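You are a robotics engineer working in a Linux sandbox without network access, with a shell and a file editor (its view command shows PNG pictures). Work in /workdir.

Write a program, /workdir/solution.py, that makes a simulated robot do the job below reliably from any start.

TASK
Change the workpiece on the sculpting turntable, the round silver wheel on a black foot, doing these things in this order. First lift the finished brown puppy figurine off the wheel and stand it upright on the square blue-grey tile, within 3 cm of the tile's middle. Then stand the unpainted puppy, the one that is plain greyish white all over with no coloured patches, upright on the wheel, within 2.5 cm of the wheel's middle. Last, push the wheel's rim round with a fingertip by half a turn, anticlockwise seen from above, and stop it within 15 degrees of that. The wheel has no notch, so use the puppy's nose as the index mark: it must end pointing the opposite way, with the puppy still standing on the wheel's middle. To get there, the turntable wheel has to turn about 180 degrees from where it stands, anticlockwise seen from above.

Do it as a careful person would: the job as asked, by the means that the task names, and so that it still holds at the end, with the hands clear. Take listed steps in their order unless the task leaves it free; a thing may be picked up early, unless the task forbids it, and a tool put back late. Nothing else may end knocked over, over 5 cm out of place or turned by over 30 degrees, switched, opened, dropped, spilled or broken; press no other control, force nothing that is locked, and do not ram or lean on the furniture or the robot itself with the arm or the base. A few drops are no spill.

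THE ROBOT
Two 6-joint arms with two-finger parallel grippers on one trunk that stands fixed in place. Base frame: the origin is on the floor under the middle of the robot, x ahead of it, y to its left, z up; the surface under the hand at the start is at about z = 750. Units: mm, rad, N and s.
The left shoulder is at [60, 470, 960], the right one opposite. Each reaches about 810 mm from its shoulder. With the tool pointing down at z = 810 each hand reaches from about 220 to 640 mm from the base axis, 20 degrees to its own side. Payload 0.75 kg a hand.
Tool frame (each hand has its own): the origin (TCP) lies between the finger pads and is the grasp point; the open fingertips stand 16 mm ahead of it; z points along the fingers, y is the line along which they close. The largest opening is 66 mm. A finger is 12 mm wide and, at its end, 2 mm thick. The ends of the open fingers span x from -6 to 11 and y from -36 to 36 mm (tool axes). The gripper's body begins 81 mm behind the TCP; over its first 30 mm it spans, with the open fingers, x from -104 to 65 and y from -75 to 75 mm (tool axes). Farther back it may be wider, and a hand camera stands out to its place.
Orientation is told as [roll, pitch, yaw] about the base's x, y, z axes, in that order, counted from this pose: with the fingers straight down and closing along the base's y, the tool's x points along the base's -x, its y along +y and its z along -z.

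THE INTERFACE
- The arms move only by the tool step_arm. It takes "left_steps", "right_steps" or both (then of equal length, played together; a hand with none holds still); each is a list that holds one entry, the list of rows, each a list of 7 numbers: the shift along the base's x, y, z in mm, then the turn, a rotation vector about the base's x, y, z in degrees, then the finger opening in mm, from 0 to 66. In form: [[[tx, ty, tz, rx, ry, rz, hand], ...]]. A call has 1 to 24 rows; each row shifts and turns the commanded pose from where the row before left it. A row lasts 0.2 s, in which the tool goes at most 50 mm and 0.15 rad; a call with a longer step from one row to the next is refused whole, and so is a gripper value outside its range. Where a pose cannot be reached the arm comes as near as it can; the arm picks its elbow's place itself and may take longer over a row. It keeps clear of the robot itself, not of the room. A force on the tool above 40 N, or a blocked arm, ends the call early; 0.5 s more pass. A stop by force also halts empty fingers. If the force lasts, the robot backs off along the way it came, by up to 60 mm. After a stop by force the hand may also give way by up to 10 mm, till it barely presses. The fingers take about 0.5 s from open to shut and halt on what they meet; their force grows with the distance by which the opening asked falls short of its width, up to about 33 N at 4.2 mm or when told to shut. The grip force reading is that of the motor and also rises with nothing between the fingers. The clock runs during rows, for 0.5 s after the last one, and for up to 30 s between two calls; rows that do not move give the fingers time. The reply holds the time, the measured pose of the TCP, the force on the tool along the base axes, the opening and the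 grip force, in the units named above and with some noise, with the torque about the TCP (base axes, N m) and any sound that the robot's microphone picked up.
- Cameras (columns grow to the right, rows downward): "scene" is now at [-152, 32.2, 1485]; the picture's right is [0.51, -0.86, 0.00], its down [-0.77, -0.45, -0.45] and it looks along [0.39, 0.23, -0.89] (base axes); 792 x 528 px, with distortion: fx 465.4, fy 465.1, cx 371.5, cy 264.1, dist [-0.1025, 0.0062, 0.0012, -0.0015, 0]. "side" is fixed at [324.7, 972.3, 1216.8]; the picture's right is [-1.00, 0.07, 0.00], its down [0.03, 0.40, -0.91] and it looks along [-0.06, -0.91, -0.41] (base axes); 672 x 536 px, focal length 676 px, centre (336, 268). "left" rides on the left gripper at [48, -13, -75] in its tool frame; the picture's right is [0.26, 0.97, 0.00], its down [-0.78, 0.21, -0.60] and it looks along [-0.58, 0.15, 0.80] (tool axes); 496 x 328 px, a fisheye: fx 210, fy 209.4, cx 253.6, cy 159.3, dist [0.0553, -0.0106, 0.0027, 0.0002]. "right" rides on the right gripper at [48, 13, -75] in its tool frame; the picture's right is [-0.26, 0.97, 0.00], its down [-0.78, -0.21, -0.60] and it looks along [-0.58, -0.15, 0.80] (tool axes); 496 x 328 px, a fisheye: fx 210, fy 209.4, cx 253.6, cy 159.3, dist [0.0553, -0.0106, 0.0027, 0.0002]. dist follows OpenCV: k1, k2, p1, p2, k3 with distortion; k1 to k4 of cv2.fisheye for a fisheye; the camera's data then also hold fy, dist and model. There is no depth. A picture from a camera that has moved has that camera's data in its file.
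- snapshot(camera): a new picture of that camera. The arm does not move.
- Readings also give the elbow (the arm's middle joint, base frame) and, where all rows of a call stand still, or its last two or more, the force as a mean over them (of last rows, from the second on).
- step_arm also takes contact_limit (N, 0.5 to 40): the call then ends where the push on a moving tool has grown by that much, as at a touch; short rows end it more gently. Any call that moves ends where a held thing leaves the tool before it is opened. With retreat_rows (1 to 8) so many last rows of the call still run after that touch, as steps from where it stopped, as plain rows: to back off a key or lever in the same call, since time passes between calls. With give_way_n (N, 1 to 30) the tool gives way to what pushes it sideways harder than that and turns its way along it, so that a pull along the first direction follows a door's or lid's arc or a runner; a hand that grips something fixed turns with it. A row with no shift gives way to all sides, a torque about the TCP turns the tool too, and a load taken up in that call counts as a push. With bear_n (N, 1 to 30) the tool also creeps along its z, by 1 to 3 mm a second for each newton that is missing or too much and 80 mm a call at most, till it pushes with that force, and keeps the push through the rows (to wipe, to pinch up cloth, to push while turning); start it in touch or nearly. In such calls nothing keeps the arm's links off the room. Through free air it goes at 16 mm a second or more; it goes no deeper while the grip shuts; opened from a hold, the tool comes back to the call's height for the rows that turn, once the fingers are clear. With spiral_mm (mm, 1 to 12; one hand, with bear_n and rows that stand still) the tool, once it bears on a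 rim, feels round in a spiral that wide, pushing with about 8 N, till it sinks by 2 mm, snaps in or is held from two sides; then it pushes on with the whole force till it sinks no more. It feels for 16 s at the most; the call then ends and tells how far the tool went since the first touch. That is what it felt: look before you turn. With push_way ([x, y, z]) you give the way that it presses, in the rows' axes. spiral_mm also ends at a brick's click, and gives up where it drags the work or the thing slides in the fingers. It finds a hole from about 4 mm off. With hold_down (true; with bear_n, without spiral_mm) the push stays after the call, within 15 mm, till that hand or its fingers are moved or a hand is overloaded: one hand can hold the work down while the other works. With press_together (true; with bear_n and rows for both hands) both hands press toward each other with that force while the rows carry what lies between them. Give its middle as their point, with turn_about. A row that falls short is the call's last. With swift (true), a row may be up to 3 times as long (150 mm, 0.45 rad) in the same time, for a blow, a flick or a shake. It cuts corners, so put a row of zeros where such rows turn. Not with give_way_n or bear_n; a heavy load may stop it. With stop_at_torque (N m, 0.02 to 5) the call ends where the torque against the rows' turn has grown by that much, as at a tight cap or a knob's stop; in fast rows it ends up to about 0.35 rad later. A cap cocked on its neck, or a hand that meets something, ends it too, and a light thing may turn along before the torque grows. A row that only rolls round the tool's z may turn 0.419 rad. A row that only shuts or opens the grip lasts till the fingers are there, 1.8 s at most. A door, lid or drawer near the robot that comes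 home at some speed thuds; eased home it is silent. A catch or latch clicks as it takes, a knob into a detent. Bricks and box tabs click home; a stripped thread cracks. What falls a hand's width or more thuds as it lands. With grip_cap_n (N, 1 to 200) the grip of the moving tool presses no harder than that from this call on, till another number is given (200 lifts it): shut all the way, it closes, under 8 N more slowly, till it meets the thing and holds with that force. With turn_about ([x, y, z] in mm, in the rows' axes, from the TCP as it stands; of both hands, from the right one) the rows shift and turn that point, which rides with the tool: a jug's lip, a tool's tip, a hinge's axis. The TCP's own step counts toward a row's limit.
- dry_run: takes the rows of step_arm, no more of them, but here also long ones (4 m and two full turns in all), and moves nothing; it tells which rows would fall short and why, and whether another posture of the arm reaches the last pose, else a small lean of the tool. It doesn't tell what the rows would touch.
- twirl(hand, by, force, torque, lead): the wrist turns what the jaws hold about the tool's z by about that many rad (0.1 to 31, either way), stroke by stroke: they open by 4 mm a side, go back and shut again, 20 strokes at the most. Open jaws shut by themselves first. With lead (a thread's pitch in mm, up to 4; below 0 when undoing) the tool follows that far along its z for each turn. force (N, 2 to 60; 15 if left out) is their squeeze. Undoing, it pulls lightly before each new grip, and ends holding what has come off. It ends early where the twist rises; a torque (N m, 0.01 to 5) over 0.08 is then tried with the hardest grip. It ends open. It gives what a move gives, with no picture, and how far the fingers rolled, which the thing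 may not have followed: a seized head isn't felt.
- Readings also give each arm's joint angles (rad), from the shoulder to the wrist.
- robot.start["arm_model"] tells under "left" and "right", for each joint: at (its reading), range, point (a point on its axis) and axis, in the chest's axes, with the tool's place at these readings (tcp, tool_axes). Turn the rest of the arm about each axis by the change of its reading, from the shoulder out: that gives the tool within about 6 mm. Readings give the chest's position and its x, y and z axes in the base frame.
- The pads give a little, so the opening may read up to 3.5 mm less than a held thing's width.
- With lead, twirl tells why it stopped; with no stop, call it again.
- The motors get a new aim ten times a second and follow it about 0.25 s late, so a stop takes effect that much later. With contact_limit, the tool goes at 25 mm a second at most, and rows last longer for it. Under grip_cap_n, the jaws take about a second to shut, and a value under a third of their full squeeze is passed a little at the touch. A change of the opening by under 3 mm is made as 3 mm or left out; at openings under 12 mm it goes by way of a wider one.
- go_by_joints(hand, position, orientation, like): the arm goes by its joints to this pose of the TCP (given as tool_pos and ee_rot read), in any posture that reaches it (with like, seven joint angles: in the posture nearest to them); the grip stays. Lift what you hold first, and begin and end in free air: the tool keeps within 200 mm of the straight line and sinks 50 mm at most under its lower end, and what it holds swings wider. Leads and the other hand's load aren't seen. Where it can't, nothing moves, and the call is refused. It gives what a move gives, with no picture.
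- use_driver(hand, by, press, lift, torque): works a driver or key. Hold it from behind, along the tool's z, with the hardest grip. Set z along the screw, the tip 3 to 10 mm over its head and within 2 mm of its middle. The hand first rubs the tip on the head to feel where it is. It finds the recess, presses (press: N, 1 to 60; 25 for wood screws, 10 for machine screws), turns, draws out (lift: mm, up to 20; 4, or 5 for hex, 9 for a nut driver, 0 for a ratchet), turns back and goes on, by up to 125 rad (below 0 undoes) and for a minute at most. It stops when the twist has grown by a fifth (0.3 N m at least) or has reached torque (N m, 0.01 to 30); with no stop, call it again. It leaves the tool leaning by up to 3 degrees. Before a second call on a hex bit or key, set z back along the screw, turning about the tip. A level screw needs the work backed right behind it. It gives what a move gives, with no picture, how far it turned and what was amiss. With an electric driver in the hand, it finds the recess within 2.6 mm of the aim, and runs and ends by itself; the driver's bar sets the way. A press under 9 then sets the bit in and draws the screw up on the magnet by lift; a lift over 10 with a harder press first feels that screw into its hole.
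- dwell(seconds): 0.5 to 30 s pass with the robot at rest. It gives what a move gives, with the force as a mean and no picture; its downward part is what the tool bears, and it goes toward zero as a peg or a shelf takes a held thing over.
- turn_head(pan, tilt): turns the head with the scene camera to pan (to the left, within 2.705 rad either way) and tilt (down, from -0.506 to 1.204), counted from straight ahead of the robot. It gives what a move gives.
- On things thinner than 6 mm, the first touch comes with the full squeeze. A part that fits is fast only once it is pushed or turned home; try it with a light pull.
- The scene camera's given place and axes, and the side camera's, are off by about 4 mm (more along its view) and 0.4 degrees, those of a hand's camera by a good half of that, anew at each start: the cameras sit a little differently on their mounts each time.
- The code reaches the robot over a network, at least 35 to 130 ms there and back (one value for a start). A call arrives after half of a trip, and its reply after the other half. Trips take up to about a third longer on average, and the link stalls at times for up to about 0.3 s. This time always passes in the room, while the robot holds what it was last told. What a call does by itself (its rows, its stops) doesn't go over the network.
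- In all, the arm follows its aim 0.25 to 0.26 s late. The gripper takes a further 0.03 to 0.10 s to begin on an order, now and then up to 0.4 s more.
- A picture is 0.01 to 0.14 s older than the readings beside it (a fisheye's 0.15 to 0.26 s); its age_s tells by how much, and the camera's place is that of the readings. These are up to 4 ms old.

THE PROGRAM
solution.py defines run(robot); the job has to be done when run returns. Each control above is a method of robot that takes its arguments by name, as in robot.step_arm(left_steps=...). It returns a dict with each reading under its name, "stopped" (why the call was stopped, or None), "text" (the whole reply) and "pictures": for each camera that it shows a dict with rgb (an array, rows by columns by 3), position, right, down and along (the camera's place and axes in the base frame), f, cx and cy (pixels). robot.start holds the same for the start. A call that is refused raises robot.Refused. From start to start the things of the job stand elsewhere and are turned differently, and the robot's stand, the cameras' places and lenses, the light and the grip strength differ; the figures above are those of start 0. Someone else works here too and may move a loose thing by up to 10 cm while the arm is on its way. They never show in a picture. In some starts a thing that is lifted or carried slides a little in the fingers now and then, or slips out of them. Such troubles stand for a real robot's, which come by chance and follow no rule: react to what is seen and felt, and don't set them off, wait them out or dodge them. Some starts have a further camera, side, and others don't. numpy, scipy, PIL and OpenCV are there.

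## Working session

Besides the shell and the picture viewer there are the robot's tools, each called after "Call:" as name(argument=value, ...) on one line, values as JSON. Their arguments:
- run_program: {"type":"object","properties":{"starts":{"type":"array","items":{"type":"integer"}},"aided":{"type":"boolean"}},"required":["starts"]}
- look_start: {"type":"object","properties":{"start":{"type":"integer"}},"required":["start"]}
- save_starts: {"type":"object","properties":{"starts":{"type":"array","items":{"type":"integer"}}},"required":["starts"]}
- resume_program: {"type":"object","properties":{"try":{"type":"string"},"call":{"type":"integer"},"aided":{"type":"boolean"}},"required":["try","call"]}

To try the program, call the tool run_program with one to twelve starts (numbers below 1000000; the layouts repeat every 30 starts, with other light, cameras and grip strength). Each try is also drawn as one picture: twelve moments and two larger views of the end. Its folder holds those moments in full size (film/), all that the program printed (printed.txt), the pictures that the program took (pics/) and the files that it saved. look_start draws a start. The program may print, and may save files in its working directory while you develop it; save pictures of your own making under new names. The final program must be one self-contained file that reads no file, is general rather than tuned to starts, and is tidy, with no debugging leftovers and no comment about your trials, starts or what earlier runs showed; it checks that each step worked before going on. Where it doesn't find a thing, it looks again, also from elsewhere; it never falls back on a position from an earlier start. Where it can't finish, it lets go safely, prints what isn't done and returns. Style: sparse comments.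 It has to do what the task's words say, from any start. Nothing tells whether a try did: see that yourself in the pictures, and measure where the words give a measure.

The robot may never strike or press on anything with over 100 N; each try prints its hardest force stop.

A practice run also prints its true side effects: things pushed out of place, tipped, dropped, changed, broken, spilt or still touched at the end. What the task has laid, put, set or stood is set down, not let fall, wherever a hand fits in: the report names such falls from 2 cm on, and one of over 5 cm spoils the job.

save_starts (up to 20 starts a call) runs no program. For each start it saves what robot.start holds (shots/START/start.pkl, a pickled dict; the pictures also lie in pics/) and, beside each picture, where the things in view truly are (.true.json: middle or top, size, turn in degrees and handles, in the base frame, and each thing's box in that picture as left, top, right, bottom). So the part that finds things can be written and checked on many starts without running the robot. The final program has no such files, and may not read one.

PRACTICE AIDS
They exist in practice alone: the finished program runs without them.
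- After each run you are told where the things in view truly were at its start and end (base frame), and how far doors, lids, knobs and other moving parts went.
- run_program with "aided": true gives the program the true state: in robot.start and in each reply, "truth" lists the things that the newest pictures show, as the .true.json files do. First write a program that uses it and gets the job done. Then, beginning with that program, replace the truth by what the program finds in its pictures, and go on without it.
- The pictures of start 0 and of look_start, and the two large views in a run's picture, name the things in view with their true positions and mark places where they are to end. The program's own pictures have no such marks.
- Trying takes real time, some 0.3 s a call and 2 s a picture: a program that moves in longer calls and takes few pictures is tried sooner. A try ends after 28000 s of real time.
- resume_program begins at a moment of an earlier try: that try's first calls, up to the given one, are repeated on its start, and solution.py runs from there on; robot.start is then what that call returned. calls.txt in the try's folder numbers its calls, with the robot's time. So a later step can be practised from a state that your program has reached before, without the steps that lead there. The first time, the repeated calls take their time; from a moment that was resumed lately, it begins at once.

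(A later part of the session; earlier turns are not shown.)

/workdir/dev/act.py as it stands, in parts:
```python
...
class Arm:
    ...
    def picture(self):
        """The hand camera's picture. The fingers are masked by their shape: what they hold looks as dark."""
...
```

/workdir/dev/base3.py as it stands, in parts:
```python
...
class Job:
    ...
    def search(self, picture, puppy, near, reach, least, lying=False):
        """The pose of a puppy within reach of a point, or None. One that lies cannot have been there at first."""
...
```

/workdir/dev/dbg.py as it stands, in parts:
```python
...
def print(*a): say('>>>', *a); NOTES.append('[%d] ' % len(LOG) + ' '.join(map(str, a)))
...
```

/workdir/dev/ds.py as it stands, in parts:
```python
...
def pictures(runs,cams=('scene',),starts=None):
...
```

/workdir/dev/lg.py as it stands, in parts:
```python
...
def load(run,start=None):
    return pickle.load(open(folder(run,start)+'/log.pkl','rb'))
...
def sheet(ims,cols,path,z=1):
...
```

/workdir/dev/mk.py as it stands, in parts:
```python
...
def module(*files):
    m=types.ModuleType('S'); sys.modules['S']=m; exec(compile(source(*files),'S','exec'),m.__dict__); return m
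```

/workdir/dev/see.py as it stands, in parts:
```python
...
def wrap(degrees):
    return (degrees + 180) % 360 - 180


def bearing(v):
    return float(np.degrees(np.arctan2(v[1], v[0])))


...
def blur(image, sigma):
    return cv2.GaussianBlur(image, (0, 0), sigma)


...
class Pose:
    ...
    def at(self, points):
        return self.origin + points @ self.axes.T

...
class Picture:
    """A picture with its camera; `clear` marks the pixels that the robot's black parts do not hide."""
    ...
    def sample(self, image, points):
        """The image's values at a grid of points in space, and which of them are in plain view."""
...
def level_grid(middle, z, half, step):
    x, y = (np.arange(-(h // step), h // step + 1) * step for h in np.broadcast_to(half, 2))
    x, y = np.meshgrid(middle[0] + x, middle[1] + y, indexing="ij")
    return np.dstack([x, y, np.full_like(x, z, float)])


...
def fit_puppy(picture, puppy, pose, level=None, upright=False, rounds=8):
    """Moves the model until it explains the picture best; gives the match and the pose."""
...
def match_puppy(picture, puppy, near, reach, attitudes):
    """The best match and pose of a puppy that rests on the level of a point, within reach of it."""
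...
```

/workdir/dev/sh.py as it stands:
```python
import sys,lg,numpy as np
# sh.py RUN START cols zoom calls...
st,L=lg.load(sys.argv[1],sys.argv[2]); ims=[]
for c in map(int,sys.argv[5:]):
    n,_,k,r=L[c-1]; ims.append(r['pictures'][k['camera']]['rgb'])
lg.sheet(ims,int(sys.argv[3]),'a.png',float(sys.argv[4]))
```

```bash
cd /workdir/runs; for s in 18 19; do echo "=== $s"; cat 015_start$s/debug.txt | grep -v "^  File\|^    \|^\[[0-9]*\] track 12" | cut -c1-220; done
```

```text
=== 18
[4] survey m 0.85..0.85(29) cpu 5 wheel err [ 4.5 -2.   0. ] tile err [ 4. -6.  0.] spin 0.0 turned 0.0 
[4] plan left [423.3  44.1 827.7] yaw -89 lean 15 54 cost 1 
[24] cal left 7 [ 0.  -0.3  0.1 -0.7  0.3 -3.8] [ 46.5 -12.6 -75. ] miss 1.0 wheel err [1.9 1.2 0. ] tile err [ 4. -6.  0.] spin 0.0 turned 0.0
[28] track 25 b m 0.92 true [418.0, 50.0, 817.0] tilt 0 err [ 1.2  1.3 -0.4] dh 0.5 mytilt 0.0
[28] plan left [418.7  48.1 827.7] yaw -89 lean 15 54 cost -2 
[34] track 8 b m 0.88 true [418.0, 50.0, 817.0] tilt 0 err [ 1.   1.3 -0.4] dh 0.6 mytilt 0.0
[37] track 8 b m 0.90 true [418.0, 50.0, 817.0] tilt 0 err [ 1.1  0.8 -0.4] dh 0.7 mytilt 0.0
[38] picked head [ 1.4  0.1 -2.4] open 24.6 true [416.0, 50.0, 817.0] tilt 2 err [ 3.1  0.8 -0.4] dh 3.7 mytilt 0.0 spin -0.6
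[41] hold b m 0.93 open 24.6 chg [-0.   0.5 -0.2  2.4  0.   2.8] head [ 1.3  0.8 -2.6] true [421.0, 45.0, 861.0] tilt 1 err [ 1.2  0.6 -0. ] dh 0.3 mytilt 1.2
[45] DROP b at [481.  210.7 853.6] [417.0, 152.0, 765.0] 87
[45] >>> Looking again: dropped
[61] examine b [416. 172. 770.] 35 True true [417.0, 152.0, 765.0] tilt 87 err [1.2 1.1 0.1] dh -81.7 mytilt 86.8
[61] survey  cpu 36 wheel err [ 4.5 -2.   0. ] tile err [ 4. -6.  0.] spin -0.6 turned 0.0 
[61] plan left [415.9 166.3 771.6] yaw -78 lean 45 65 cost 75 
[66] track 25 b m 0.59 true [417.0, 152.0, 765.0] tilt 87 err [-0.4  3.7  0.8] dh -74.7 mytilt 84.2
[66] plan left [414.2 167.3 771.9] yaw -77 lean 40 65 cost 70 
[69] track 8 b m 0.53 true [417.0, 152.0, 765.0] tilt 87 err [-0.2  3.8  1. ] dh -74.0 mytilt 84.0
[71] track 8 b m 0.39 true [417.0, 152.0, 765.0] tilt 87 err [-6.6 11.7  3.2] dh -65.2 mytilt 78.8
[73]   ! pick Setback the brown puppy has been moved
[73] >>> Looking again: the brown puppy has been moved
[89] examine b [430. 128. 770.] 35 False true [417.0, 152.0, 765.0] tilt 87 err [-0.2  3.8  1. ] dh -74.0 mytilt 84.0
[96] examine b [408. 184. 770.] 35 False true [417.0, 152.0, 765.0] tilt 87 err [-0.2  3.8  1. ] dh -74.0 mytilt 84.0
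[99] examine b [452.  64. 770.] 35 False true [417.0, 152.0, 765.0] tilt 87 err [-0.2  3.8  1. ] dh -74.0 mytilt 84.0
[99]   ! examine ValueError operands could not be broadcast together with shapes (2,) (3,) 
[99]   ! survey ValueError operands could not be broadcast together with shapes (2,) (3,) 
[99] >>> Traceback (most recent call last):
ValueError: operands could not be broadcast together with shapes (2,) (3,) 

[99] cpu 105
=== 19
[4] survey m 0.87..0.88(29) cpu 5 wheel err [-1.  2.  0.] tile err [-3.  4.  0.] spin 0.0 turned 0.0 
[4] plan left [368.8 -49.  828. ] yaw -89 lean 20 54 cost 3 
[24] cal left 7 [-0.6 -0.2  0.2 -0.3  2.3 -0.5] [ 45.1 -11.6 -73. ] miss 1.2 wheel err [-2.8  2.5  0. ] tile err [-3.  4.  0.] spin 0.0 turned 0.0
[29] track 25 b m 0.88 true [368.0, -50.0, 817.0] tilt 0 err [-3.   2.6 -0.4] dh 0.8 mytilt 0.0
[29] plan left [364.5 -50.5 828. ] yaw -89 lean 20 54 cost -0 
[33] track 8 b m 0.87 true [368.0, -50.0, 817.0] tilt 0 err [-3.3  2.7 -0.4] dh 0.4 mytilt 0.0
[36] track 8 b m 0.90 true [368.0, -50.0, 817.0] tilt 0 err [-3.1  2.5 -0.4] dh 1.2 mytilt 0.0
[37] picked head [2.8 0.  0.2] open 25.2 true [368.0, -50.0, 817.0] tilt 0 err [-3.1  2.5 -0.4] dh 1.2 mytilt 0.0 spin -0.0
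[40] hold b m 0.94 open 25.2 chg [ 2.4  0.7 -1.5  0.2 -0.1  0.1] head [ 5.1  0.7 -1.3] true [370.0, -53.0, 855.0] tilt 1 err [-2.4  3.3  0.6] dh 0.8 mytilt 1.4
[44] DROP b at [359.5  36.3 854.7] [328.0, 94.0, 771.0] 92
[44] >>> Looking again: dropped
[60] examine b [308.  86. 770.] 35 True true [328.0, 94.0, 771.0] tilt 92 err [-6.1  2.6  1.6] dh 40.2 mytilt 88.6
[60] survey  cpu 40 wheel err [-1.  2.  0.] tile err [-3.  4.  0.] spin -0.3 turned 0.0 
[60] plan left [314.8  92.3 775.3] yaw 31 lean 0 66 cost 97 RELAY
[64] track 25 b m 0.80 true [328.0, 94.0, 771.0] tilt 92 err [-6.3  1.8  1.1] dh 12.1 mytilt 86.8
[64] plan left [310.1  88.5 776.7] yaw -147 lean 10 66 cost 93 RELAY
[70] track 25 b m 0.79 true [328.0, 94.0, 771.0] tilt 92 err [-3.8  3.9  4.6] dh -173.3 mytilt 101.0
[70] plan left [312.7  90.5 776.7] yaw -147 lean 10 66 cost 109 RELAY
[72] track 8 b m 0.77 true [328.0, 94.0, 771.0] tilt 92 err [-3.8  4.2  4.2] dh -178.1 mytilt 99.1
[75] track 8 b m 0.52 true [328.0, 94.0, 771.0] tilt 92 err [-3.6  4.5  3.9] dh -174.1 mytilt 98.0
[76] picked head [4.1 0.3 0.8] open 42.7 true [327.0, 95.0, 771.0] tilt 92 err [-2.6  3.5  3.9] dh -173.1 mytilt 98.0 spin -0.3
[79] hold b m 0.81 open 42.7 chg [-2.3  0.4  5.7 -0.8 -6.7  2.2] head [1.6 0.4 5.4] true [331.0, 90.0, 862.0] tilt 92 err [-5.5  2.3 -1.5] dh 119.7 mytilt 91.5
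[83] hold b m 0.76 open 42.0 chg [ 1.  -0.1 -3.3  6.6  0.2  1.7] head [ 2.6 -0.2  2.1] true [363.0, 109.0, 858.0] tilt 100 err [-5.4  2.7 -0.3] dh -145.8 mytilt 100.9
[83] goal True wheel err [-1.  2.  0.] tile err [-5.  1.  0.] spin -0.3 turned 0.0
[85] hold b m 0.81 open 41.5 chg [-0.9 -0.1 -0.7  2.3  1.9 -1.3] head [ 1.7 -0.2  1.7] true [357.0, 106.0, 798.0] tilt 100 err [-6.2  2.2 -1. ] dh -162.7 mytilt 102.5
[94] touch [-0.4  0.9] z [12.4 10.4  7.1  4.7  2.8  1.3  1.2  1.1  1. ] Fz [ 3.2  5.1  7.4  8.9 10.8] spin -0.3
[99] set true [362.0, 105.0, 771.0] tilt 96 err [-7.6  3.1  4.6] dh -174.3 mytilt 101.0 spin -0.3
[116] examine b [338. 106. 770.] 35 True true [362.0, 105.0, 771.0] tilt 96 err [-5.5  3.3  2.4] dh -103.9 mytilt 93.1
[116] survey  cpu 83 wheel err [0.5 5.  0. ] tile err [-2.  4.  0.] spin -0.3 turned 0.0 
[116] plan left [345.2 107.7 777.2] yaw 2 lean 50 66 cost 65 
[121] track 25 b m 0.60 true [362.0, 105.0, 771.0] tilt 96 err [-11.4   2.9   2.1] dh -99.0 mytilt 92.7
[121] plan left [339.  107.2 777.2] yaw 2 lean 50 65 cost 68 
[125] track 8 b m 0.51 true [362.0, 105.0, 771.0] tilt 96 err [-10.    2.7   3.8] dh -118.8 mytilt 99.9
[129] track 8 b m 0.29 true [362.0, 105.0, 771.0] tilt 96 err [-5.3  1.1  3.3] dh -121.6 mytilt 97.8
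[130]   ! pick Setback a pose was out of reach
[130] >>> Looking again: a pose was out of reach
[147] examine b [338. 104. 770.] 35 True true [362.0, 105.0, 771.0] tilt 96 err [-4.8  3.5  2. ] dh -97.1 mytilt 91.4
[147] survey  cpu 120 wheel err [0.5 3.5 0. ] tile err [-2.  4.  0.] spin -0.3 turned 0.0 
[147] plan left [345.8 108.1 777.2] yaw 1 lean 50 66 cost 64 
[151] track 25 b m 0.56 true [362.0, 105.0, 771.0] tilt 96 err [-11.5   2.6   2.2] dh -100.3 mytilt 92.8
[151] plan left [339.  106.9 777.2] yaw 2 lean 50 66 cost 67 
[154] track 8 b m 0.54 true [362.0, 105.0, 771.0] tilt 96 err [-8.5  2.4  4.5] dh -131.7 mytilt 102.6
[155]   ! pick Setback a pose was out of reach
[155] >>> Looking again: a pose was out of reach
[172] examine b [338. 106. 770.] 35 True true [362.0, 105.0, 771.0] tilt 96 err [-5.2  2.8  2.1] dh -100.3 mytilt 92.5
[172] survey  cpu 152 wheel err [0.5 3.5 0. ] tile err [-2.  4.  0.] spin -0.3 turned 0.0 
[172] plan left [345.3 107.4 777.2] yaw 1 lean 50 66 cost 66 
[177] track 25 b m 0.56 true [362.0, 105.0, 771.0] tilt 96 err [-11.1   2.2   2.2] dh -99.8 mytilt 92.5
[177] plan left [339.5 106.6 777.2] yaw 2 lean 50 66 cost 66 
[180] track 8 b m 0.51 true [362.0, 105.0, 771.0] tilt 96 err [-9.4  2.3  3.9] dh -121.4 mytilt 100.4
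[184] track 8 b m 0.30 true [362.0, 105.0, 771.0] tilt 96 err [-3.3  2.   4.1] dh -132.3 mytilt 100.7
[185]   ! pick Setback a pose was out of reach
[185] >>> Looking again: a pose was out of reach
[202] examine b [338. 106. 770.] 35 True true [362.0, 105.0, 771.0] tilt 96 err [-5.4  3.3  2.5] dh -105.5 mytilt 93.6
[202] survey  cpu 189 wheel err [-1.  2.  0.] tile err [-2.  4.  0.] spin -0.3 turned 0.0 
[202] plan left [345.3 107.7 777.2] yaw 1 lean 50 66 cost 65 
[206] track 25 b m 0.53 true [362.0, 105.0, 771.0] tilt 96 err [-11.5   2.6   2.2] dh -99.8 mytilt 92.7
[206] plan left [339.  107.  777.2] yaw 2 lean 50 66 cost 67 
[209] track 8 b m 0.52 true [362.0, 105.0, 771.0] tilt 96 err [-9.4  2.4  3.9] dh -121.1 mytilt 100.2
[212] track 8 b m 0.33 true [362.0, 105.0, 771.0] tilt 96 err [-11.9  -0.4   4.4] dh -137.1 mytilt 102.2
[213]   ! pick Setback a pose was out of reach
[213] >>> Looking again: a pose was out of reach
[230] examine b [338. 106. 770.] 35 True true [362.0, 105.0, 771.0] tilt 96 err [-5.   3.6  1.8] dh -94.5 mytilt 90.6
[230] survey  cpu 229 wheel err [-1.  2.  0.] tile err [-2.  4.  0.] spin -0.3 turned 0.0 
[230] plan left [345.5 108.2 777.6] yaw 1 lean 45 66 cost 64 
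[235] track 25 b m 0.62 true [362.0, 105.0, 771.0] tilt 96 err [-10.7   2.6   2.3] dh -102.1 mytilt 93.2
[235] plan left [339.8 107.1 777.2] yaw 1 lean 50 66 cost 66 
[238] track 8 b m 0.51 true [362.0, 105.0, 771.0] tilt 96 err [-9.7  2.8  4. ] dh -121.2 mytilt 100.8
[241] track 8 b m 0.30 true [362.0, 105.0, 771.0] tilt 96 err [-5.4  1.5  4.1] dh -132.4 mytilt 100.8
[242]   ! pick Setback a pose was out of reach
[242] >>> Looking again: a pose was out of reach
[258] examine b [338. 104. 770.] 35 True true [362.0, 105.0, 771.0] tilt 96 err [-5.4  3.   2.4] dh -104.2 mytilt 93.4
[258] survey  cpu 267 wheel err [-1.  5.  0.] tile err [-2.  4.  0.] spin -0.3 turned 0.0 
[258] plan left [345.3 107.4 777.2] yaw 2 lean 50 66 cost 65 
[262] track 25 b m 0.55 true [362.0, 105.0, 771.0] tilt 96 err [-11.1   2.8   2.1] dh -99.6 mytilt 92.7
[262] plan left [339.4 107.2 777.2] yaw 2 lean 50 66 cost 67 
[265] track 8 b m 0.53 true [362.0, 105.0, 771.0] tilt 96 err [-8.6  2.5  4.5] dh -131.2 mytilt 102.4
[266]   ! pick Setback a pose was out of reach
[266] >>> Looking again: a pose was out of reach
[283] examine b [338. 104. 770.] 35 True true [362.0, 105.0, 771.0] tilt 96 err [-5.4  2.8  2.1] dh -99.8 mytilt 92.4
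[283] survey  cpu 302 wheel err [-1.   3.5  0. ] tile err [-2.  4.  0.] spin -0.3 turned 0.0 
[283] plan left [345.2 107.3 777.2] yaw 1 lean 50 66 cost 66 
[287] track 25 b m 0.55 true [362.0, 105.0, 771.0] tilt 96 err [-12.2   2.6   2.2] dh -100.6 mytilt 92.9
[287] plan left [338.3 107.  777.2] yaw 2 lean 50 66 cost 68 
[290] track 8 b m 0.55 true [362.0, 105.0, 771.0] tilt 96 err [-9.1  2.3  4.4] dh -130.1 mytilt 102.0
[291]   ! pick Setback a pose was out of reach
[291] >>> Looking again: a pose was out of reach
[308] examine b [338. 106. 770.] 35 True true [362.0, 105.0, 771.0] tilt 96 err [-5.5  3.1  2.4] dh -104.3 mytilt 93.1
[308] survey  cpu 338 wheel err [-1.   3.5  0. ] tile err [-2.  4.  0.] spin -0.3 turned 0.0 
[308] plan left [345.3 107.6 777.2] yaw 2 lean 50 66 cost 65 
[312] track 25 b m 0.55 true [362.0, 105.0, 771.0] tilt 96 err [-12.1   2.1   2.1] dh -99.2 mytilt 92.2
[312] plan left [338.4 106.6 777.2] yaw 1 lean 50 66 cost 67 
[315] track 8 b m 0.54 true [362.0, 105.0, 771.0] tilt 96 err [-8.3  2.3  4.6] dh -133.1 mytilt 102.7
[316]   ! pick Setback a pose was out of reach
[316] >>> Looking again: a pose was out of reach
[333] examine b [338. 106. 770.] 35 True true [362.0, 105.0, 771.0] tilt 96 err [-5.3  2.8  2.3] dh -101.9 mytilt 92.9
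[333] survey  cpu 372 wheel err [0.5 3.5 0. ] tile err [-2.  4.  0.] spin -0.3 turned 0.0 
[333] plan left [345.3 107.3 777.2] yaw 1 lean 50 66 cost 65 
[337] track 25 b m 0.53 true [362.0, 105.0, 771.0] tilt 96 err [-12.8   2.4   2. ] dh -97.9 mytilt 92.2
[337] plan left [337.6 106.8 777.2] yaw 2 lean 50 65 cost 68 
[341] track 8 b m 0.57 true [362.0, 105.0, 771.0] tilt 96 err [-8.9  2.6  4.4] dh -128.4 mytilt 102.0
[342]   ! pick Setback a pose was out of reach
[342] >>> Looking again: a pose was out of reach
[359] examine b [338. 106. 770.] 35 True true [362.0, 105.0, 771.0] tilt 96 err [-5.8  3.3  2.4] dh -103.1 mytilt 92.8
[359] survey  cpu 405 wheel err [-1.   3.5  0. ] tile err [-2.  4.  0.] spin -0.3 turned 0.0 
[359] plan left [345.  107.7 777.2] yaw 2 lean 50 66 cost 65 
[363] track 25 b m 0.54 true [362.0, 105.0, 771.0] tilt 96 err [-12.3   2.7   2.1] dh -99.1 mytilt 92.8
[363] plan left [338.1 107.  777.2] yaw 2 lean 50 65 cost 69 
[366] track 8 b m 0.54 true [362.0, 105.0, 771.0] tilt 96 err [-9.1  2.6  4. ] dh -122.7 mytilt 100.7
[369] track 8 b m 0.25 true [362.0, 105.0, 771.0] tilt 96 err [-0.8  3.2  4.6] dh -129.7 mytilt 104.0
[370]   ! pick Setback a pose was out of reach
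[370] >>> Looking again: a pose was out of reach
[386] examine b [338. 106. 770.] 35 True true [362.0, 105.0, 771.0] tilt 96 err [-5.7  3.   2.3] dh -102.8 mytilt 93.0
[386] survey  cpu 441 wheel err [0.5 3.5 0. ] tile err [-2.  4.  0.] spin -0.3 turned 0.0 
[386] plan left [345.  107.6 777.2] yaw 1 lean 50 66 cost 65 
[390] track 25 b m 0.57 true [362.0, 105.0, 771.0] tilt 96 err [-11.8   2.4   2.2] dh -100.0 mytilt 92.8
[390] plan left [338.7 106.8 777.2] yaw 2 lean 50 66 cost 67 
[396] track 8 b m 0.58 true [362.0, 105.0, 771.0] tilt 96 err [-9.3  1.9  4.2] dh -130.8 mytilt 101.1
[398]   ! pick Setback a pose was out of reach
[398] >>> Looking again: a pose was out of reach
[415] examine b [338. 106. 770.] 35 True true [362.0, 105.0, 771.0] tilt 96 err [-5.4  4.   1.7] dh -94.0 mytilt 90.6
[415] survey  cpu 478 wheel err [-1.   3.5  0. ] tile err [-2.  4.  0.] spin -0.3 turned 0.0 
[415] plan left [345.1 108.6 777.6] yaw 1 lean 45 66 cost 64 
[419] track 25 b m 0.60 true [362.0, 105.0, 771.0] tilt 96 err [-10.8   2.7   2.2] dh -101.1 mytilt 92.9
[419] plan left [339.7 107.2 777.2] yaw 2 lean 50 66 cost 66 
[422] track 8 b m 0.51 true [362.0, 105.0, 771.0] tilt 96 err [-9.8  2.5  3.8] dh -121.7 mytilt 99.7
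[424] track 8 b m 0.36 true [362.0, 105.0, 771.0] tilt 96 err [-9.4  0.9  4. ] dh -134.7 mytilt 100.1
[425]   ! pick Setback a pose was out of reach
[425] >>> Looking again: a pose was out of reach
[442] examine b [338. 104. 770.] 35 True true [362.0, 105.0, 771.0] tilt 96 err [-4.9  3.5  1.9] dh -96.2 mytilt 91.1
[442] survey  cpu 509 wheel err [-1.   3.5  0. ] tile err [-2.  4.  0.] spin -0.3 turned 0.0 
[442] plan left [345.7 108.2 777.2] yaw 1 lean 50 66 cost 64 
[447] track 25 b m 0.56 true [362.0, 105.0, 771.0] tilt 96 err [-11.7   2.5   2.2] dh -100.0 mytilt 92.8
[447] plan left [338.8 106.8 777.2] yaw 2 lean 50 66 cost 67 
[450] track 8 b m 0.50 true [362.0, 105.0, 771.0] tilt 96 err [-10.1   2.8   3.8] dh -119.2 mytilt 100.1
[453] track 8 b m 0.35 true [362.0, 105.0, 771.0] tilt 96 err [-11.   -0.5   3.6] dh -127.9 mytilt 99.4
[454]   ! pick Setback a pose was out of reach
[454] >>> Looking again: a pose was out of reach
[471] examine b [374. 102. 770.] 35 True true [362.0, 105.0, 771.0] tilt 96 err [-3.1  4.7  4.5] dh -132.6 mytilt 102.3
[471] survey  cpu 542 wheel err [0.5 5.  0. ] tile err [-2.  4.  0.] spin -0.3 turned 0.0 
[471] plan left [348.6 108.9 776.6] yaw 4 lean 55 66 cost 76 
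[476] track 25 b m 0.45 true [362.0, 105.0, 771.0] tilt 96 err [-6.   3.1  5.5] dh -147.3 mytilt 107.0
[476]   ! pick Setback the brown puppy is not where it was
[476] >>> Looking again: the brown puppy is not where it was
[476] >>> Stopped, as too many setbacks. Not done: stand the brown puppy on the tile; stand the unpainted puppy on the wheel; push the wheel round by half a turn.
[476] cpu 545
```

```bash
cd /workdir/dev; cat lg.py ds.py; python - <<'E'
import lg,numpy as np
np.set_printoptions(precision=2,suppress=True,linewidth=220)
st,L=lg.load('015','19')
for c in (129,130,155):
    n,_,k,r=L[c-1]; print(c,n,r['text'][:900] if n=='step_arm' else '')
print(st['arm_model']['left']['range'])
import glob
for run in ('013','015'):
  for d in sorted(glob.glob(f'/workdir/runs/{run}_start*')):
    try: st,L=lg.load(run,d.split('start')[1])
    except Exception as e: print(d,e); continue
    last=None
    for i,(n,_,k,r) in enumerate(L):
        if n!='snapshot' or k['camera']!='scene': continue
        for t in r.get('truth',[]):
            if t['name'] in('brown puppy figurine','unpainted puppy figurine') and t['tilt']>20:
                key=(t['name'][0],t['centre'],t['yaw'],t['tilt'])
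                if key!=last: print(d[-11:],i+1,key,t.get('size'))
                last=key
E
```

```text
import pickle,glob,numpy as np,cv2,sys
def folder(run,start=None):
    return glob.glob(f'/workdir/runs/{int(run):03d}_start{"*" if start is None else start}')[0]
def load(run,start=None):
    return pickle.load(open(folder(run,start)+'/log.pkl','rb'))
def truth(st):
    return {t['name']:t for t in st['truth'] if 'centre' in t}
def sheet(ims,cols,path,z=1):
    ims=[np.clip(i,0,255).astype(np.uint8) for i in ims]
    h=max(i.shape[0] for i in ims); w=max(i.shape[1] for i in ims)
    ims=[np.pad(i,((0,h-i.shape[0]),(0,w-i.shape[1]),(0,0))) for i in ims]
    while len(ims)%cols: ims.append(ims[0]*0)
    o=np.vstack([np.hstack(ims[k:k+cols]) for k in range(0,len(ims),cols)])
    if z!=1: o=cv2.resize(o,None,fx=z,fy=z,interpolation=cv2.INTER_CUBIC if z>1 else cv2.INTER_AREA)
    cv2.imwrite(path,o[...,::-1])
import lg,glob,pickle,numpy as np,os
def pictures(runs,cams=('scene',),starts=None):
    "yields (run,start,call,camera,data,truth)"
    for run in runs:
        for f in sorted(glob.glob(f'/workdir/runs/{run:03d}_start*')):
            if not os.path.exists(f+'/log.pkl'): continue
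            s=int(f.split('start')[1])
            if starts and s not in starts: continue
            st,L=lg.load(run,s); T={}
            P={p[0]:p for p in pickle.load(open(f+'/pics.pkl','rb'))} if os.path.exists(f+'/pics.pkl') else {}
            for i,(n,_,k,r) in enumerate([('start','',{},st)]+L):
                for t in r.get('truth',[]):
                    if 'centre' in t: T[t['name']]=t
                if n=='snapshot' and k['camera'] in cams:
                    yield run,s,i,k['camera'],r['pictures'][k['camera']],dict(T),P.get(i)
def picture(S,data,P):
    if P is None: return S.Picture(data)
    hand=S.Pose(*P[2]); p=S.Picture(data,hand@S.Pose(*P[3])).masked(hand.at(S.BETWEEN_FINGERS),clear=1)
    for f in S.finger_outlines(P[4]): p=p.masked(hand.at(f))
    return p
129 snapshot 
130 step_arm t: 285.4
left_tool_pos: [333.8, 99.0, 770.2]
left_ee_rot: [-0.06, -0.964, 0.1]
left_contact_force: [-1.7, 9.7, 6.6]
left_ft_torque: [-0.12, 0.22, -0.24]
left_opening: 65.8
left_finger_force: 0.1
left_joint angles: [1.286, 0.724, 0.0, 1.902, -1.449, 0.927, 2.546]
left_elbow: [128.0, 236.0, 1145.0]
left hand out of reach, approached as far as the arm can: row 1 (row 1: the arm would meet the robot's body; short by 16.0 mm and 0.0 rad)
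right_tool_pos: [328.5, -423.9, 996.8]
right_ee_rot: [0.012, 0.002, -0.002]
right_contact_force: [-0.7, 0.1, -0.3]
right_ft_torque: [0.02, -0.03, 0.04]
right_opening: 66.0
right_finger_force: 0.0
right_joint angles: [0.161, -0.26, 0.0, 2.063, 0.014, 1.34, 0.159]
right_elbow: [41.1, -472.9, 1265.0]
left joints allow a turn about the tool's z of: [1.047, -0.524]
chest position: [0.0, 0.0, 959.9]
chest axes: [[1.0, 0.0, 0.0], [0.0, 1.0, 0.0], [0.0, 0.0, 1.0]]
he
155 step_arm t: 359.3
left_tool_pos: [325.1, 95.3, 777.8]
left_ee_rot: [-0.084, -0.955, 0.077]
left_contact_force: [-3.9, 10.8, 7.3]
left_ft_torque: [-0.12, 0.37, -0.13]
left_opening: 65.8
left_finger_force: 0.0
left_joint angles: [1.302, 0.688, 0.0, 1.937, -1.468, 0.904, 2.555]
left_elbow: [123.0, 242.0, 1153.9]
left hand out of reach, approached as far as the arm can: row 2 (row 2: the arm would meet the robot's body; short by 10.0 mm and 0.052 rad)
right_tool_pos: [328.5, -424.0, 996.8]
right_ee_rot: [0.012, 0.002, -0.002]
right_contact_force: [-0.1, -0.1, -0.6]
right_ft_torque: [0.0, 0.03, 0.03]
right_opening: 66.0
right_finger_force: 0.0
right_joint angles: [0.161, -0.26, 0.0, 2.063, 0.014, 1.34, 0.159]
right_elbow: [41.1, -472.9, 1265.0]
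left joints allow a turn about the tool's z of: [2.269, -0.349]
chest position: [0.0, 0.0, 959.9]
chest axes: [[1.0, 0.0, 0.0], [0.0, 1.0, 0.0], [0.0, 0.0, 1.0
[[-3.05433, 3.05433], [-1.81514, 1.22173], [0.0, 0.0], [0.03491, 3.10669], [-3.05433, 3.05433], [-1.8326, 2.19911], [-3.05433, 3.05433]]
013_start11 42 ('b', [305.0, 154.0, 765.0], 83.0, 89) [46.0, 30.0, 51.0]
013_start11 90 ('b', [306.0, 334.0, 771.0], -4.0, 85) [46.0, 30.0, 51.0]
013_start12 52 ('b', [228.0, 253.0, 765.0], -164.0, 87) [46.0, 30.0, 51.0]
013_start14 153 ('u', [138.0, -112.0, 848.0], -112.0, 92) [46.0, 30.0, 51.0]
013_start14 190 ('u', [144.0, -116.0, 848.0], -92.0, 92) [46.0, 30.0, 51.0]
015_start11 47 ('b', [328.0, 134.0, 765.0], -112.0, 96) [46.0, 30.0, 51.0]
015_start11 107 ('b', [306.0, 131.0, 765.0], -118.0, 96) [46.0, 30.0, 51.0]
015_start11 162 ('b', [303.0, 342.0, 771.0], 1.0, 92) [46.0, 30.0, 51.0]
015_start11 226 ('b', [453.0, 283.0, 765.0], 74.0, 87) [46.0, 30.0, 51.0]
015_start11 258 ('b', [420.0, 170.0, 765.0], 69.0, 87) [46.0, 30.0, 51.0]
015_start11 284 ('b', [347.0, 264.0, 765.0], -130.0, 87) [46.0, 30.0, 51.0]
015_start13 42 ('b', [317.0, 72.0, 769.0], -160.0, 85) [46.0, 30.0, 51.0]
015_start18 49 ('b', [417.0, 152.0, 765.0], 9.0, 87) [46.0, 30.0, 51.0]
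015_start19 48 ('b', [328.0, 94.0, 771.0], -58.0, 92) [46.0, 30.0, 51.0]
015_start19 104 ('b', [362.0, 105.0, 771.0], -87.0, 96) [46.0, 30.0, 51.0]
```

```bash
cd /workdir/dev; cat > t24.py <<'E'
import sys,lg,mk,ds,numpy as np
from scipy.spatial.transform import Rotation as R
S=mk.module('see.py','act.py')
np.set_printoptions(precision=1,suppress=True,linewidth=220)
seen={}
for run,s,c,cam,d,T,P in ds.pictures([13,15],('left','right')):
    t=T.get('brown puppy figurine')
    if not t or t['tilt']<60 or t['centre'][2]>775 or P is None or P[4]<60: continue
    p=ds.picture(S,d,P); cen=np.array(t['centre'],float)
    dist=np.linalg.norm(p.position-cen)
    if not 100<dist<230: continue
    key=(run,s,*t['centre'])
    if seen.get(key,0)>=4: continue
    lev=750 if cen[2]<768 else 756
    m,q=S.match_puppy(p,S.BROWN,np.r_[cen[:2],lev],12,S.LYING)
    if m<0.6: continue
    seen[key]=seen.get(key,0)+1
    m,q=S.fit_puppy(p,S.BROWN,q,lev,False,12)
    e=R.from_matrix(q.axes).as_euler('zyz',degrees=True)
    print(run,s,c,t['centre'],'tilt',t['tilt'],'m %.2f'%m,'roll,tilt,yaw',e,'earyaw %.0f'%S.wrap(S.bearing(q.axes[:,1])-t['yaw']),'err',q.at(np.array([0,0,-2.4]))-cen,'d %.0f'%dist,flush=True)
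E
python t24.py
```

```text
13 11 48 [305.0, 154.0, 765.0] tilt 89 m 0.74 roll,tilt,yaw [-174.    90.2  174.3] earyaw 1 err [-0.4  2.9  0.5] d 213
13 11 50 [305.0, 154.0, 765.0] tilt 89 m 0.79 roll,tilt,yaw [-174.5   87.8  174.1] earyaw 1 err [-0.2  3.3  0.5] d 225
13 11 52 [305.0, 154.0, 765.0] tilt 89 m 0.81 roll,tilt,yaw [-174.    89.   174.2] earyaw 1 err [0.2 2.9 0.3] d 213
13 11 56 [305.0, 154.0, 765.0] tilt 89 m 0.77 roll,tilt,yaw [-173.    89.4  174.4] earyaw 2 err [-0.9  3.7  0.4] d 150
13 12 58 [228.0, 253.0, 765.0] tilt 87 m 0.73 roll,tilt,yaw [152.6  87.2 -72.8] earyaw -0 err [ 2.7 -0.4  0.2] d 219
13 12 63 [228.0, 253.0, 765.0] tilt 87 m 0.70 roll,tilt,yaw [152.7  86.9 -72.3] earyaw 0 err [ 2.1 -0.3  0.1] d 205
15 11 54 [328.0, 134.0, 765.0] tilt 96 m 0.62 roll,tilt,yaw [-15.   99.4 157.3] earyaw 2 err [-0.9  3.   3.8] d 193
15 11 56 [328.0, 134.0, 765.0] tilt 96 m 0.66 roll,tilt,yaw [-13.2  95.  156.7] earyaw -0 err [-0.8  4.   2.9] d 225
15 11 62 [328.0, 134.0, 765.0] tilt 96 m 0.64 roll,tilt,yaw [-13.9  95.  156.8] earyaw 0 err [-1.4  3.4  2.8] d 219
15 11 67 [328.0, 134.0, 765.0] tilt 96 m 0.63 roll,tilt,yaw [-17.4  99.1 157. ] earyaw 2 err [1.7 2.6 3.5] d 119
15 11 114 [306.0, 131.0, 765.0] tilt 96 m 0.74 roll,tilt,yaw [-15.4  96.  152.4] earyaw 2 err [-0.   3.4  3. ] d 194
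15 11 119 [306.0, 131.0, 765.0] tilt 96 m 0.80 roll,tilt,yaw [-14.4  95.6 152.4] earyaw 2 err [-0.1  2.5  2.9] d 200
15 11 124 [306.0, 131.0, 765.0] tilt 96 m 0.61 roll,tilt,yaw [-17.7  98.8 151.3] earyaw 2 err [1.9 1.9 3.5] d 144
15 11 126 [306.0, 131.0, 765.0] tilt 96 m 0.60 roll,tilt,yaw [-17.6  98.7 151.5] earyaw 2 err [2.6 1.7 3.4] d 115
15 11 169 [303.0, 342.0, 771.0] tilt 92 m 0.82 roll,tilt,yaw [  2.1  95.  -86.3] earyaw 3 err [-3.4  3.6  3.2] d 197
15 11 172 [303.0, 342.0, 771.0] tilt 92 m 0.82 roll,tilt,yaw [ -1.8  94.9 -87. ] earyaw 2 err [-3.2  3.9  3.2] d 195
15 11 176 [303.0, 342.0, 771.0] tilt 92 m 0.70 roll,tilt,yaw [ 34.  102.  -80.8] earyaw 0 err [-2.8  3.4  4.6] d 196
15 11 180 [303.0, 342.0, 771.0] tilt 92 m 0.82 roll,tilt,yaw [  1.5  89.2 -87.6] earyaw 1 err [-2.8  2.5  1.8] d 148
15 11 233 [453.0, 283.0, 765.0] tilt 87 m 0.74 roll,tilt,yaw [153.6  86.4 166.9] earyaw 1 err [-1.2  4.5  0. ] d 196
15 11 236 [453.0, 283.0, 765.0] tilt 87 m 0.80 roll,tilt,yaw [152.1  87.3 167.2] earyaw 2 err [-1.3  4.5  0.2] d 197
15 11 238 [453.0, 283.0, 765.0] tilt 87 m 0.80 roll,tilt,yaw [152.9  87.3 166.7] earyaw 1 err [-1.4  4.9  0.2] d 197
15 11 242 [453.0, 283.0, 765.0] tilt 87 m 0.80 roll,tilt,yaw [153.4  87.  166.9] earyaw 1 err [-1.2  5.5  0.1] d 153
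15 11 265 [420.0, 170.0, 765.0] tilt 87 m 0.70 roll,tilt,yaw [153.4  86.7 161.7] earyaw 1 err [-0.1  4.   0.1] d 195
15 11 268 [420.0, 170.0, 765.0] tilt 87 m 0.71 roll,tilt,yaw [152.1  85.7 161.4] earyaw 0 err [-0.3  3.7  0.2] d 195
15 11 270 [420.0, 170.0, 765.0] tilt 87 m 0.74 roll,tilt,yaw [153.2  87.4 161.4] earyaw 1 err [-0.2  3.9  0.2] d 199
15 11 274 [420.0, 170.0, 765.0] tilt 87 m 0.74 roll,tilt,yaw [153.6  86.1 161.9] earyaw 1 err [-0.3  4.3  0.1] d 161
15 13 64 [317.0, 72.0, 769.0] tilt 85 m 0.86 roll,tilt,yaw [124.8  84.8 -63.1] earyaw -0 err [-4.7 -8.1  6.8] d 224
15 18 56 [417.0, 152.0, 765.0] tilt 87 m 0.73 roll,tilt,yaw [153.1  87.5 101.1] earyaw 1 err [1.3 1.1 0.2] d 204
15 18 59 [417.0, 152.0, 765.0] tilt 87 m 0.72 roll,tilt,yaw [150.4  85.5 101.9] earyaw 0 err [1.8 1.  0.1] d 208
15 18 61 [417.0, 152.0, 765.0] tilt 87 m 0.60 roll,tilt,yaw [153.1  88.  101.3] earyaw 1 err [1.  0.7 0.3] d 198
15 18 91 [417.0, 152.0, 765.0] tilt 87 m 0.72 roll,tilt,yaw [152.8  88.6 101. ] earyaw 1 err [1.4 0.7 0.5] d 214
15 19 55 [328.0, 94.0, 771.0] tilt 92 m 0.82 roll,tilt,yaw [   0.6   85.2 -150.6] earyaw -2 err [-5.4  3.   0.8] d 194
15 19 58 [328.0, 94.0, 771.0] tilt 92 m 0.83 roll,tilt,yaw [   0.1   94.  -147.6] earyaw 0 err [-4.7  3.9  3. ] d 191
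15 19 60 [328.0, 94.0, 771.0] tilt 92 m 0.87 roll,tilt,yaw [   1.    88.5 -149. ] earyaw -1 err [-6.1  2.6  1.6] d 202
15 19 64 [328.0, 94.0, 771.0] tilt 92 m 0.81 roll,tilt,yaw [   0.3   86.4 -148. ] earyaw 0 err [-6.3  1.8  1. ] d 153
15 19 111 [362.0, 105.0, 771.0] tilt 96 m 0.90 roll,tilt,yaw [ -14.1   90.8 -178.8] earyaw -2 err [-4.9  4.   1.8] d 197
15 19 114 [362.0, 105.0, 771.0] tilt 96 m 0.79 roll,tilt,yaw [ -13.4   93.5 -177.6] earyaw 0 err [-4.   4.5  2.5] d 194
15 19 116 [362.0, 105.0, 771.0] tilt 96 m 0.90 roll,tilt,yaw [ -13.1   93.2 -178. ] earyaw -0 err [-5.5  3.3  2.4] d 204
15 19 142 [362.0, 105.0, 771.0] tilt 96 m 0.89 roll,tilt,yaw [ -13.1   91.8 -178.3] earyaw -1 err [-4.8  3.5  2.1] d 199
```

```bash
cd /workdir/runs; ls | sed 's/_start/ /' | awk '{a[$1]=a[$1]" "$2} END{for(k in a) print k,a[k]}' | sort; grep -H "hold" 01[0-4]*/debug.txt 00[6-9]*/debug.txt | python3 -c "
import sys,re,numpy as np
for l in sys.stdin:
    m=re.search(r'chg \[([^\]]*)\]',l)
    if not m: continue
    v=np.array(m.group(1).split(),float)
    if np.linalg.norm(v[:3])>2.5 or np.linalg.norm(v[3:])>5: print(l[:200].rstrip())
"; cat /workdir/runs/014_start3/printed.txt | head -20; ls /workdir/runs/014_start3
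```

```text
002  3
003  3
004  3
005  10 18 6
006  3
007  0 1 10 2 4 5 6 7 8 9
008  4
009  4
010  6
011  6
012  0 1 4 6
013  11 12 13 14
014  11 12 13 14 15 16 17 18 19 3
015  11 13 18 19
012_start0/debug.txt:[108] hold u m 0.64 open 25.1 chg [-1.3  0.7  2.1 -0.  -1.1 -0. ] head [2.2 0.  0.2] true [281.0, -101.0, 857.0] tilt 3 err [-2.9 -2.5 -1.8] dh -1.6 mytilt 3.2
012_start0/debug.txt:[229] hold u m 0.54 open 25.1 chg [ 1.4 -0.3 -2.6  1.1 -2.   0.4] head [ 5.4  0.3 -4. ] true [343.0, 45.0, 856.0] tilt 1 err [ 0.1 -3.8  1.7] dh -0.2 mytilt 3.3
012_start6/debug.txt:[43] hold b m 0.87 open 23.8 chg [ -1.8   0.   -2.6   0.4  -5.5 -11.4] head [ 0.3  1.  -7.4] true [274.0, 226.0, 854.0] tilt 6 err [-0.4  5.2  0.4] dh 0.9 mytilt 6.0
012_start6/debug.txt:[45] hold b m 0.92 open 23.0 chg [ 0.1 -0.4 -2.6  2.8 -0.4  2.1] head [  0.4   1.  -10. ] true [273.0, 238.0, 806.0] tilt 2 err [-0.2  5.4 -0.5] dh -0.0 mytilt 2.2
012_start6/debug.txt:[100] hold u m 0.53 open 25.5 chg [-2.  -0.3  2.   0.1  1.7 -2.1] head [ 1.1 -0.5  2.1] true [289.0, -208.0, 855.0] tilt 5 err [ 5.4 -2.6 -2.5] dh 1.8 mytilt 5.6
013_start11/debug.txt:[34] hold b m 0.90 open 24.3 chg [ 0.7 -0.1 -2.7  2.3  1.5 -3.8] head [ 2.2  0.6 -5.5] true [369.0, 46.0, 863.0] tilt 2 err [0.6 4.5 0.4] dh 1.1 mytilt 1.6
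013_start14/debug.txt:[72] hold b m 0.88 open 24.3 chg [-1.1 -0.9 -2.9  2.7 -0.7 -3.5] head [ 1.9  0.7 -5.3] true [351.0, 102.0, 862.0] tilt 2 err [-1.8 -0.6  0.3] dh -1.1 mytilt 2.9
014_start11/debug.txt:[39] hold b m 0.89 open 25.0 chg [-0.4  0.3 -2.6  0.5  0.8 -1. ] head [ 3.   0.6 -2.9] true [370.0, 48.0, 860.0] tilt 2 err [0.6 4.3 0.5] dh 2.4 mytilt 0.5
014_start14/debug.txt:[33] hold b m 0.94 open 24.3 chg [-1.  -0.5 -3.5  2.9 -0.8 -3.3] head [ 1.5  0.6 -4.3] true [367.0, 47.0, 858.0] tilt 2 err [-2.4 -2.9  0.4] dh -1.4 mytilt 2.9
014_start14/debug.txt:[99] hold u m 0.64 open 25.0 chg [-1.  -0.5  2.8 -0.   1.8  0.3] head [ 0.3 -0.3  0.1] true [372.0, 50.0, 850.0] tilt 2 err [-3.5  6.7 -1.3] dh -0.0 mytilt 2.3
014_start15/debug.txt:[99] hold u m 0.65 open 24.7 chg [-1.6 -0.4 -1.9  0.1 -1.6  1.2] head [ 0.9  0.2 -4. ] true [374.0, -222.0, 857.0] tilt 4 err [-0.7  5.2  0.5] dh 0.8 mytilt 4.5
014_start17/debug.txt:[96] hold u m 0.59 open 24.5 chg [ 1.8 -0.3 -0.7  3.5  0.3  4.8] head [ 4.2 -0.4 -4.5] true [410.0, -224.0, 859.0] tilt 5 err [-1.8 -2.1  1.4] dh -3.5 mytilt 5.1
[191] Done.
calls.txt
debug.txt
film
film.png
log.pkl
pics
pics.pkl
printed.txt
solution.pygrep: 00[6-9]*/debug.txt: No such file or directory
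```

```bash
cd /workdir/dev; python - <<'E'
import lg
st,L=lg.load('015','11')
print([(i+1,k['camera']) for i,(n,_,k,r) in enumerate(L[:70]) if n=='snapshot'])
E
python sh.py 015 11 3 0.8 47 54 56 59 62 67
```

```text
[(4, 'scene'), (6, 'left'), (9, 'left'), (12, 'left'), (14, 'left'), (17, 'left'), (19, 'left'), (21, 'left'), (24, 'left'), (27, 'scene'), (30, 'left'), (33, 'left'), (35, 'left'), (39, 'left'), (47, 'scene'), (49, 'scene'), (51, 'scene'), (54, 'left'), (56, 'left'), (59, 'left'), (62, 'left'), (67, 'left')]
```

View /workdir/dev/a.png

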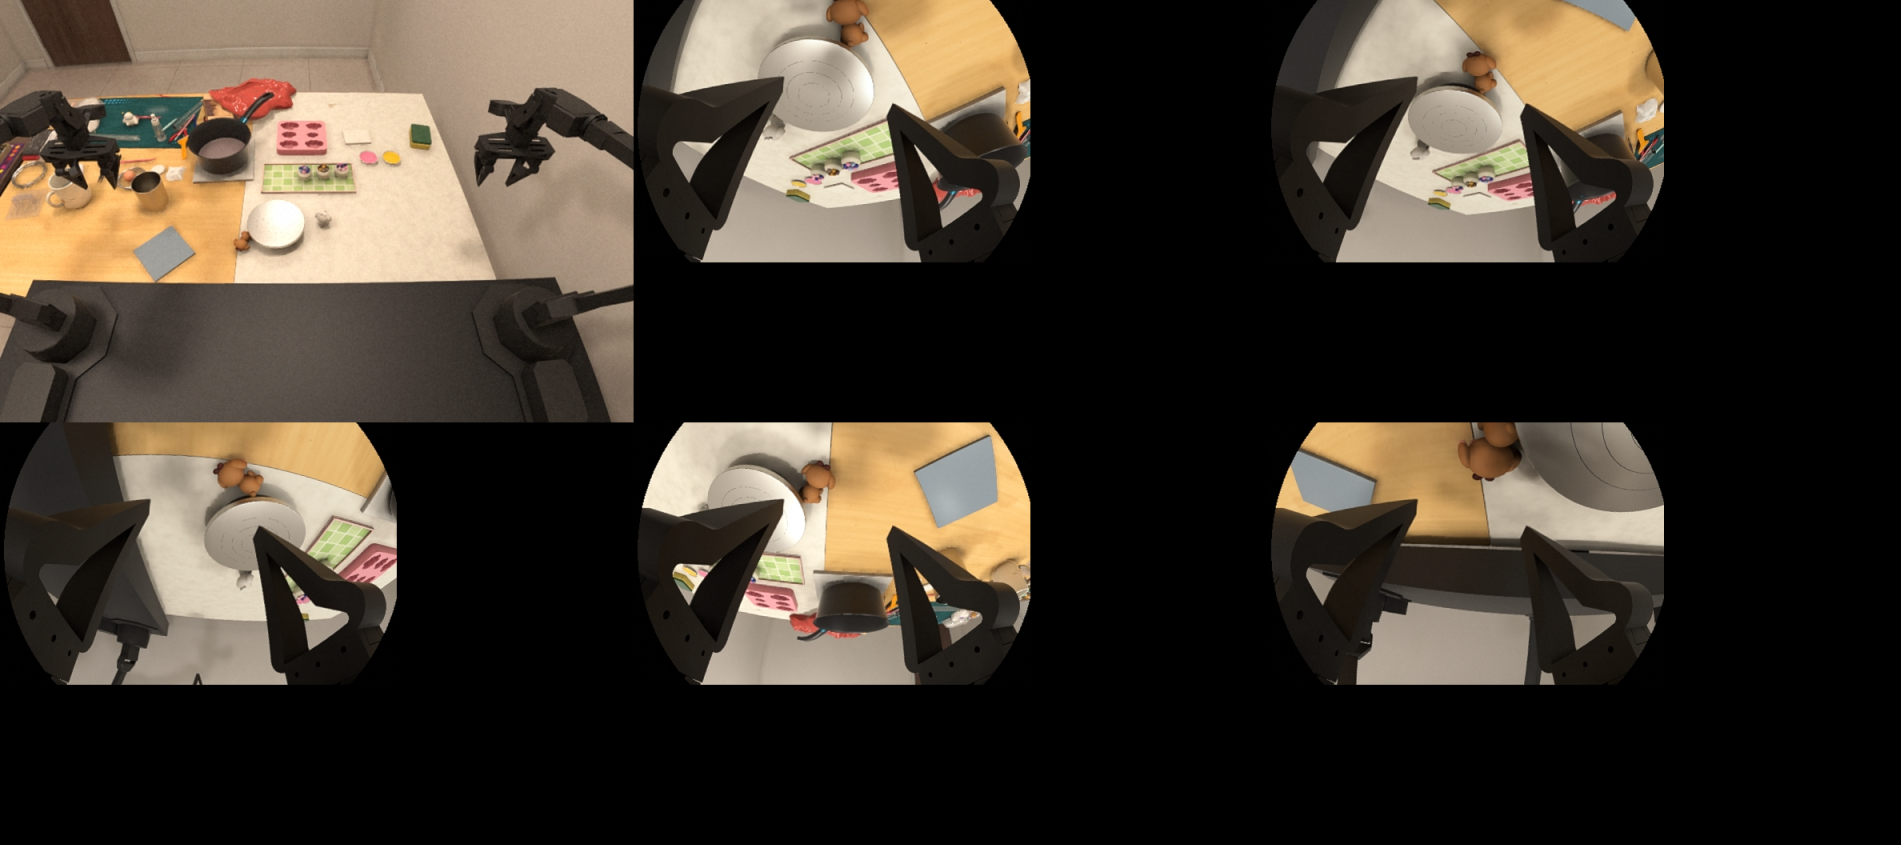

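```bash
cd /workdir/dev; cat > t25.py <<'E'
import sys,lg,mk,ds,numpy as np,cv2
S=mk.module('see.py','act.py')
np.set_printoptions(precision=2,suppress=True,linewidth=220)
ims=[]
for s in (11,13,18,19):
    st,L=lg.load(15,s); first=None; n=0
    for i,(name,_,k,r) in enumerate(L):
        if name=='turn_head' and k['pan']==0:
            d=L[i+1][3]['pictures']['scene']; p=S.Picture(d)
            grid=S.level_grid(S.WORK_MIDDLE,S.TABLE_Z+20,S.PUPPY_HALF,2.0)
            g,seen=p.sample(p.log,grid); g=(S.blur(g,0.5)-S.blur(g,3))*seen
            if first is None: first=g; continue
            print(s,i+2,np.array(d['position']),np.array(cv2.phaseCorrelate(first,g)[0])*2)
            n+=1
            if n==2 or (n==1 and s!=11): ims.append(np.hstack([np.dstack([128+x*500]*3) for x in (g,g-first)])[::-1,::-1])
            if n>2: break
lg.sheet(ims,1,'a.png',1.5)
E
python t25.py
```

```text
11 27 [-131.8   -0.  1497.6] [0.34 1.29]
11 47 [-131.8   -0.  1497.6] [0.46 1.24]
11 73 [-131.7   -0.  1497.7] [0.4  1.24]
13 42 [-131.8    0.  1497.6] [-0.03  0.92]
18 49 [-131.7   -0.1 1497.7] [0.02 1.07]
18 77 [-131.8    0.1 1497.6] [0.09 0.97]
19 48 [-131.8    0.1 1497.6] [-0.01  1.14]
19 104 [-131.9    0.1 1497.5] [0.26 1.56]
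19 135 [-131.8    0.1 1497.6] [0.16 1.37]
```

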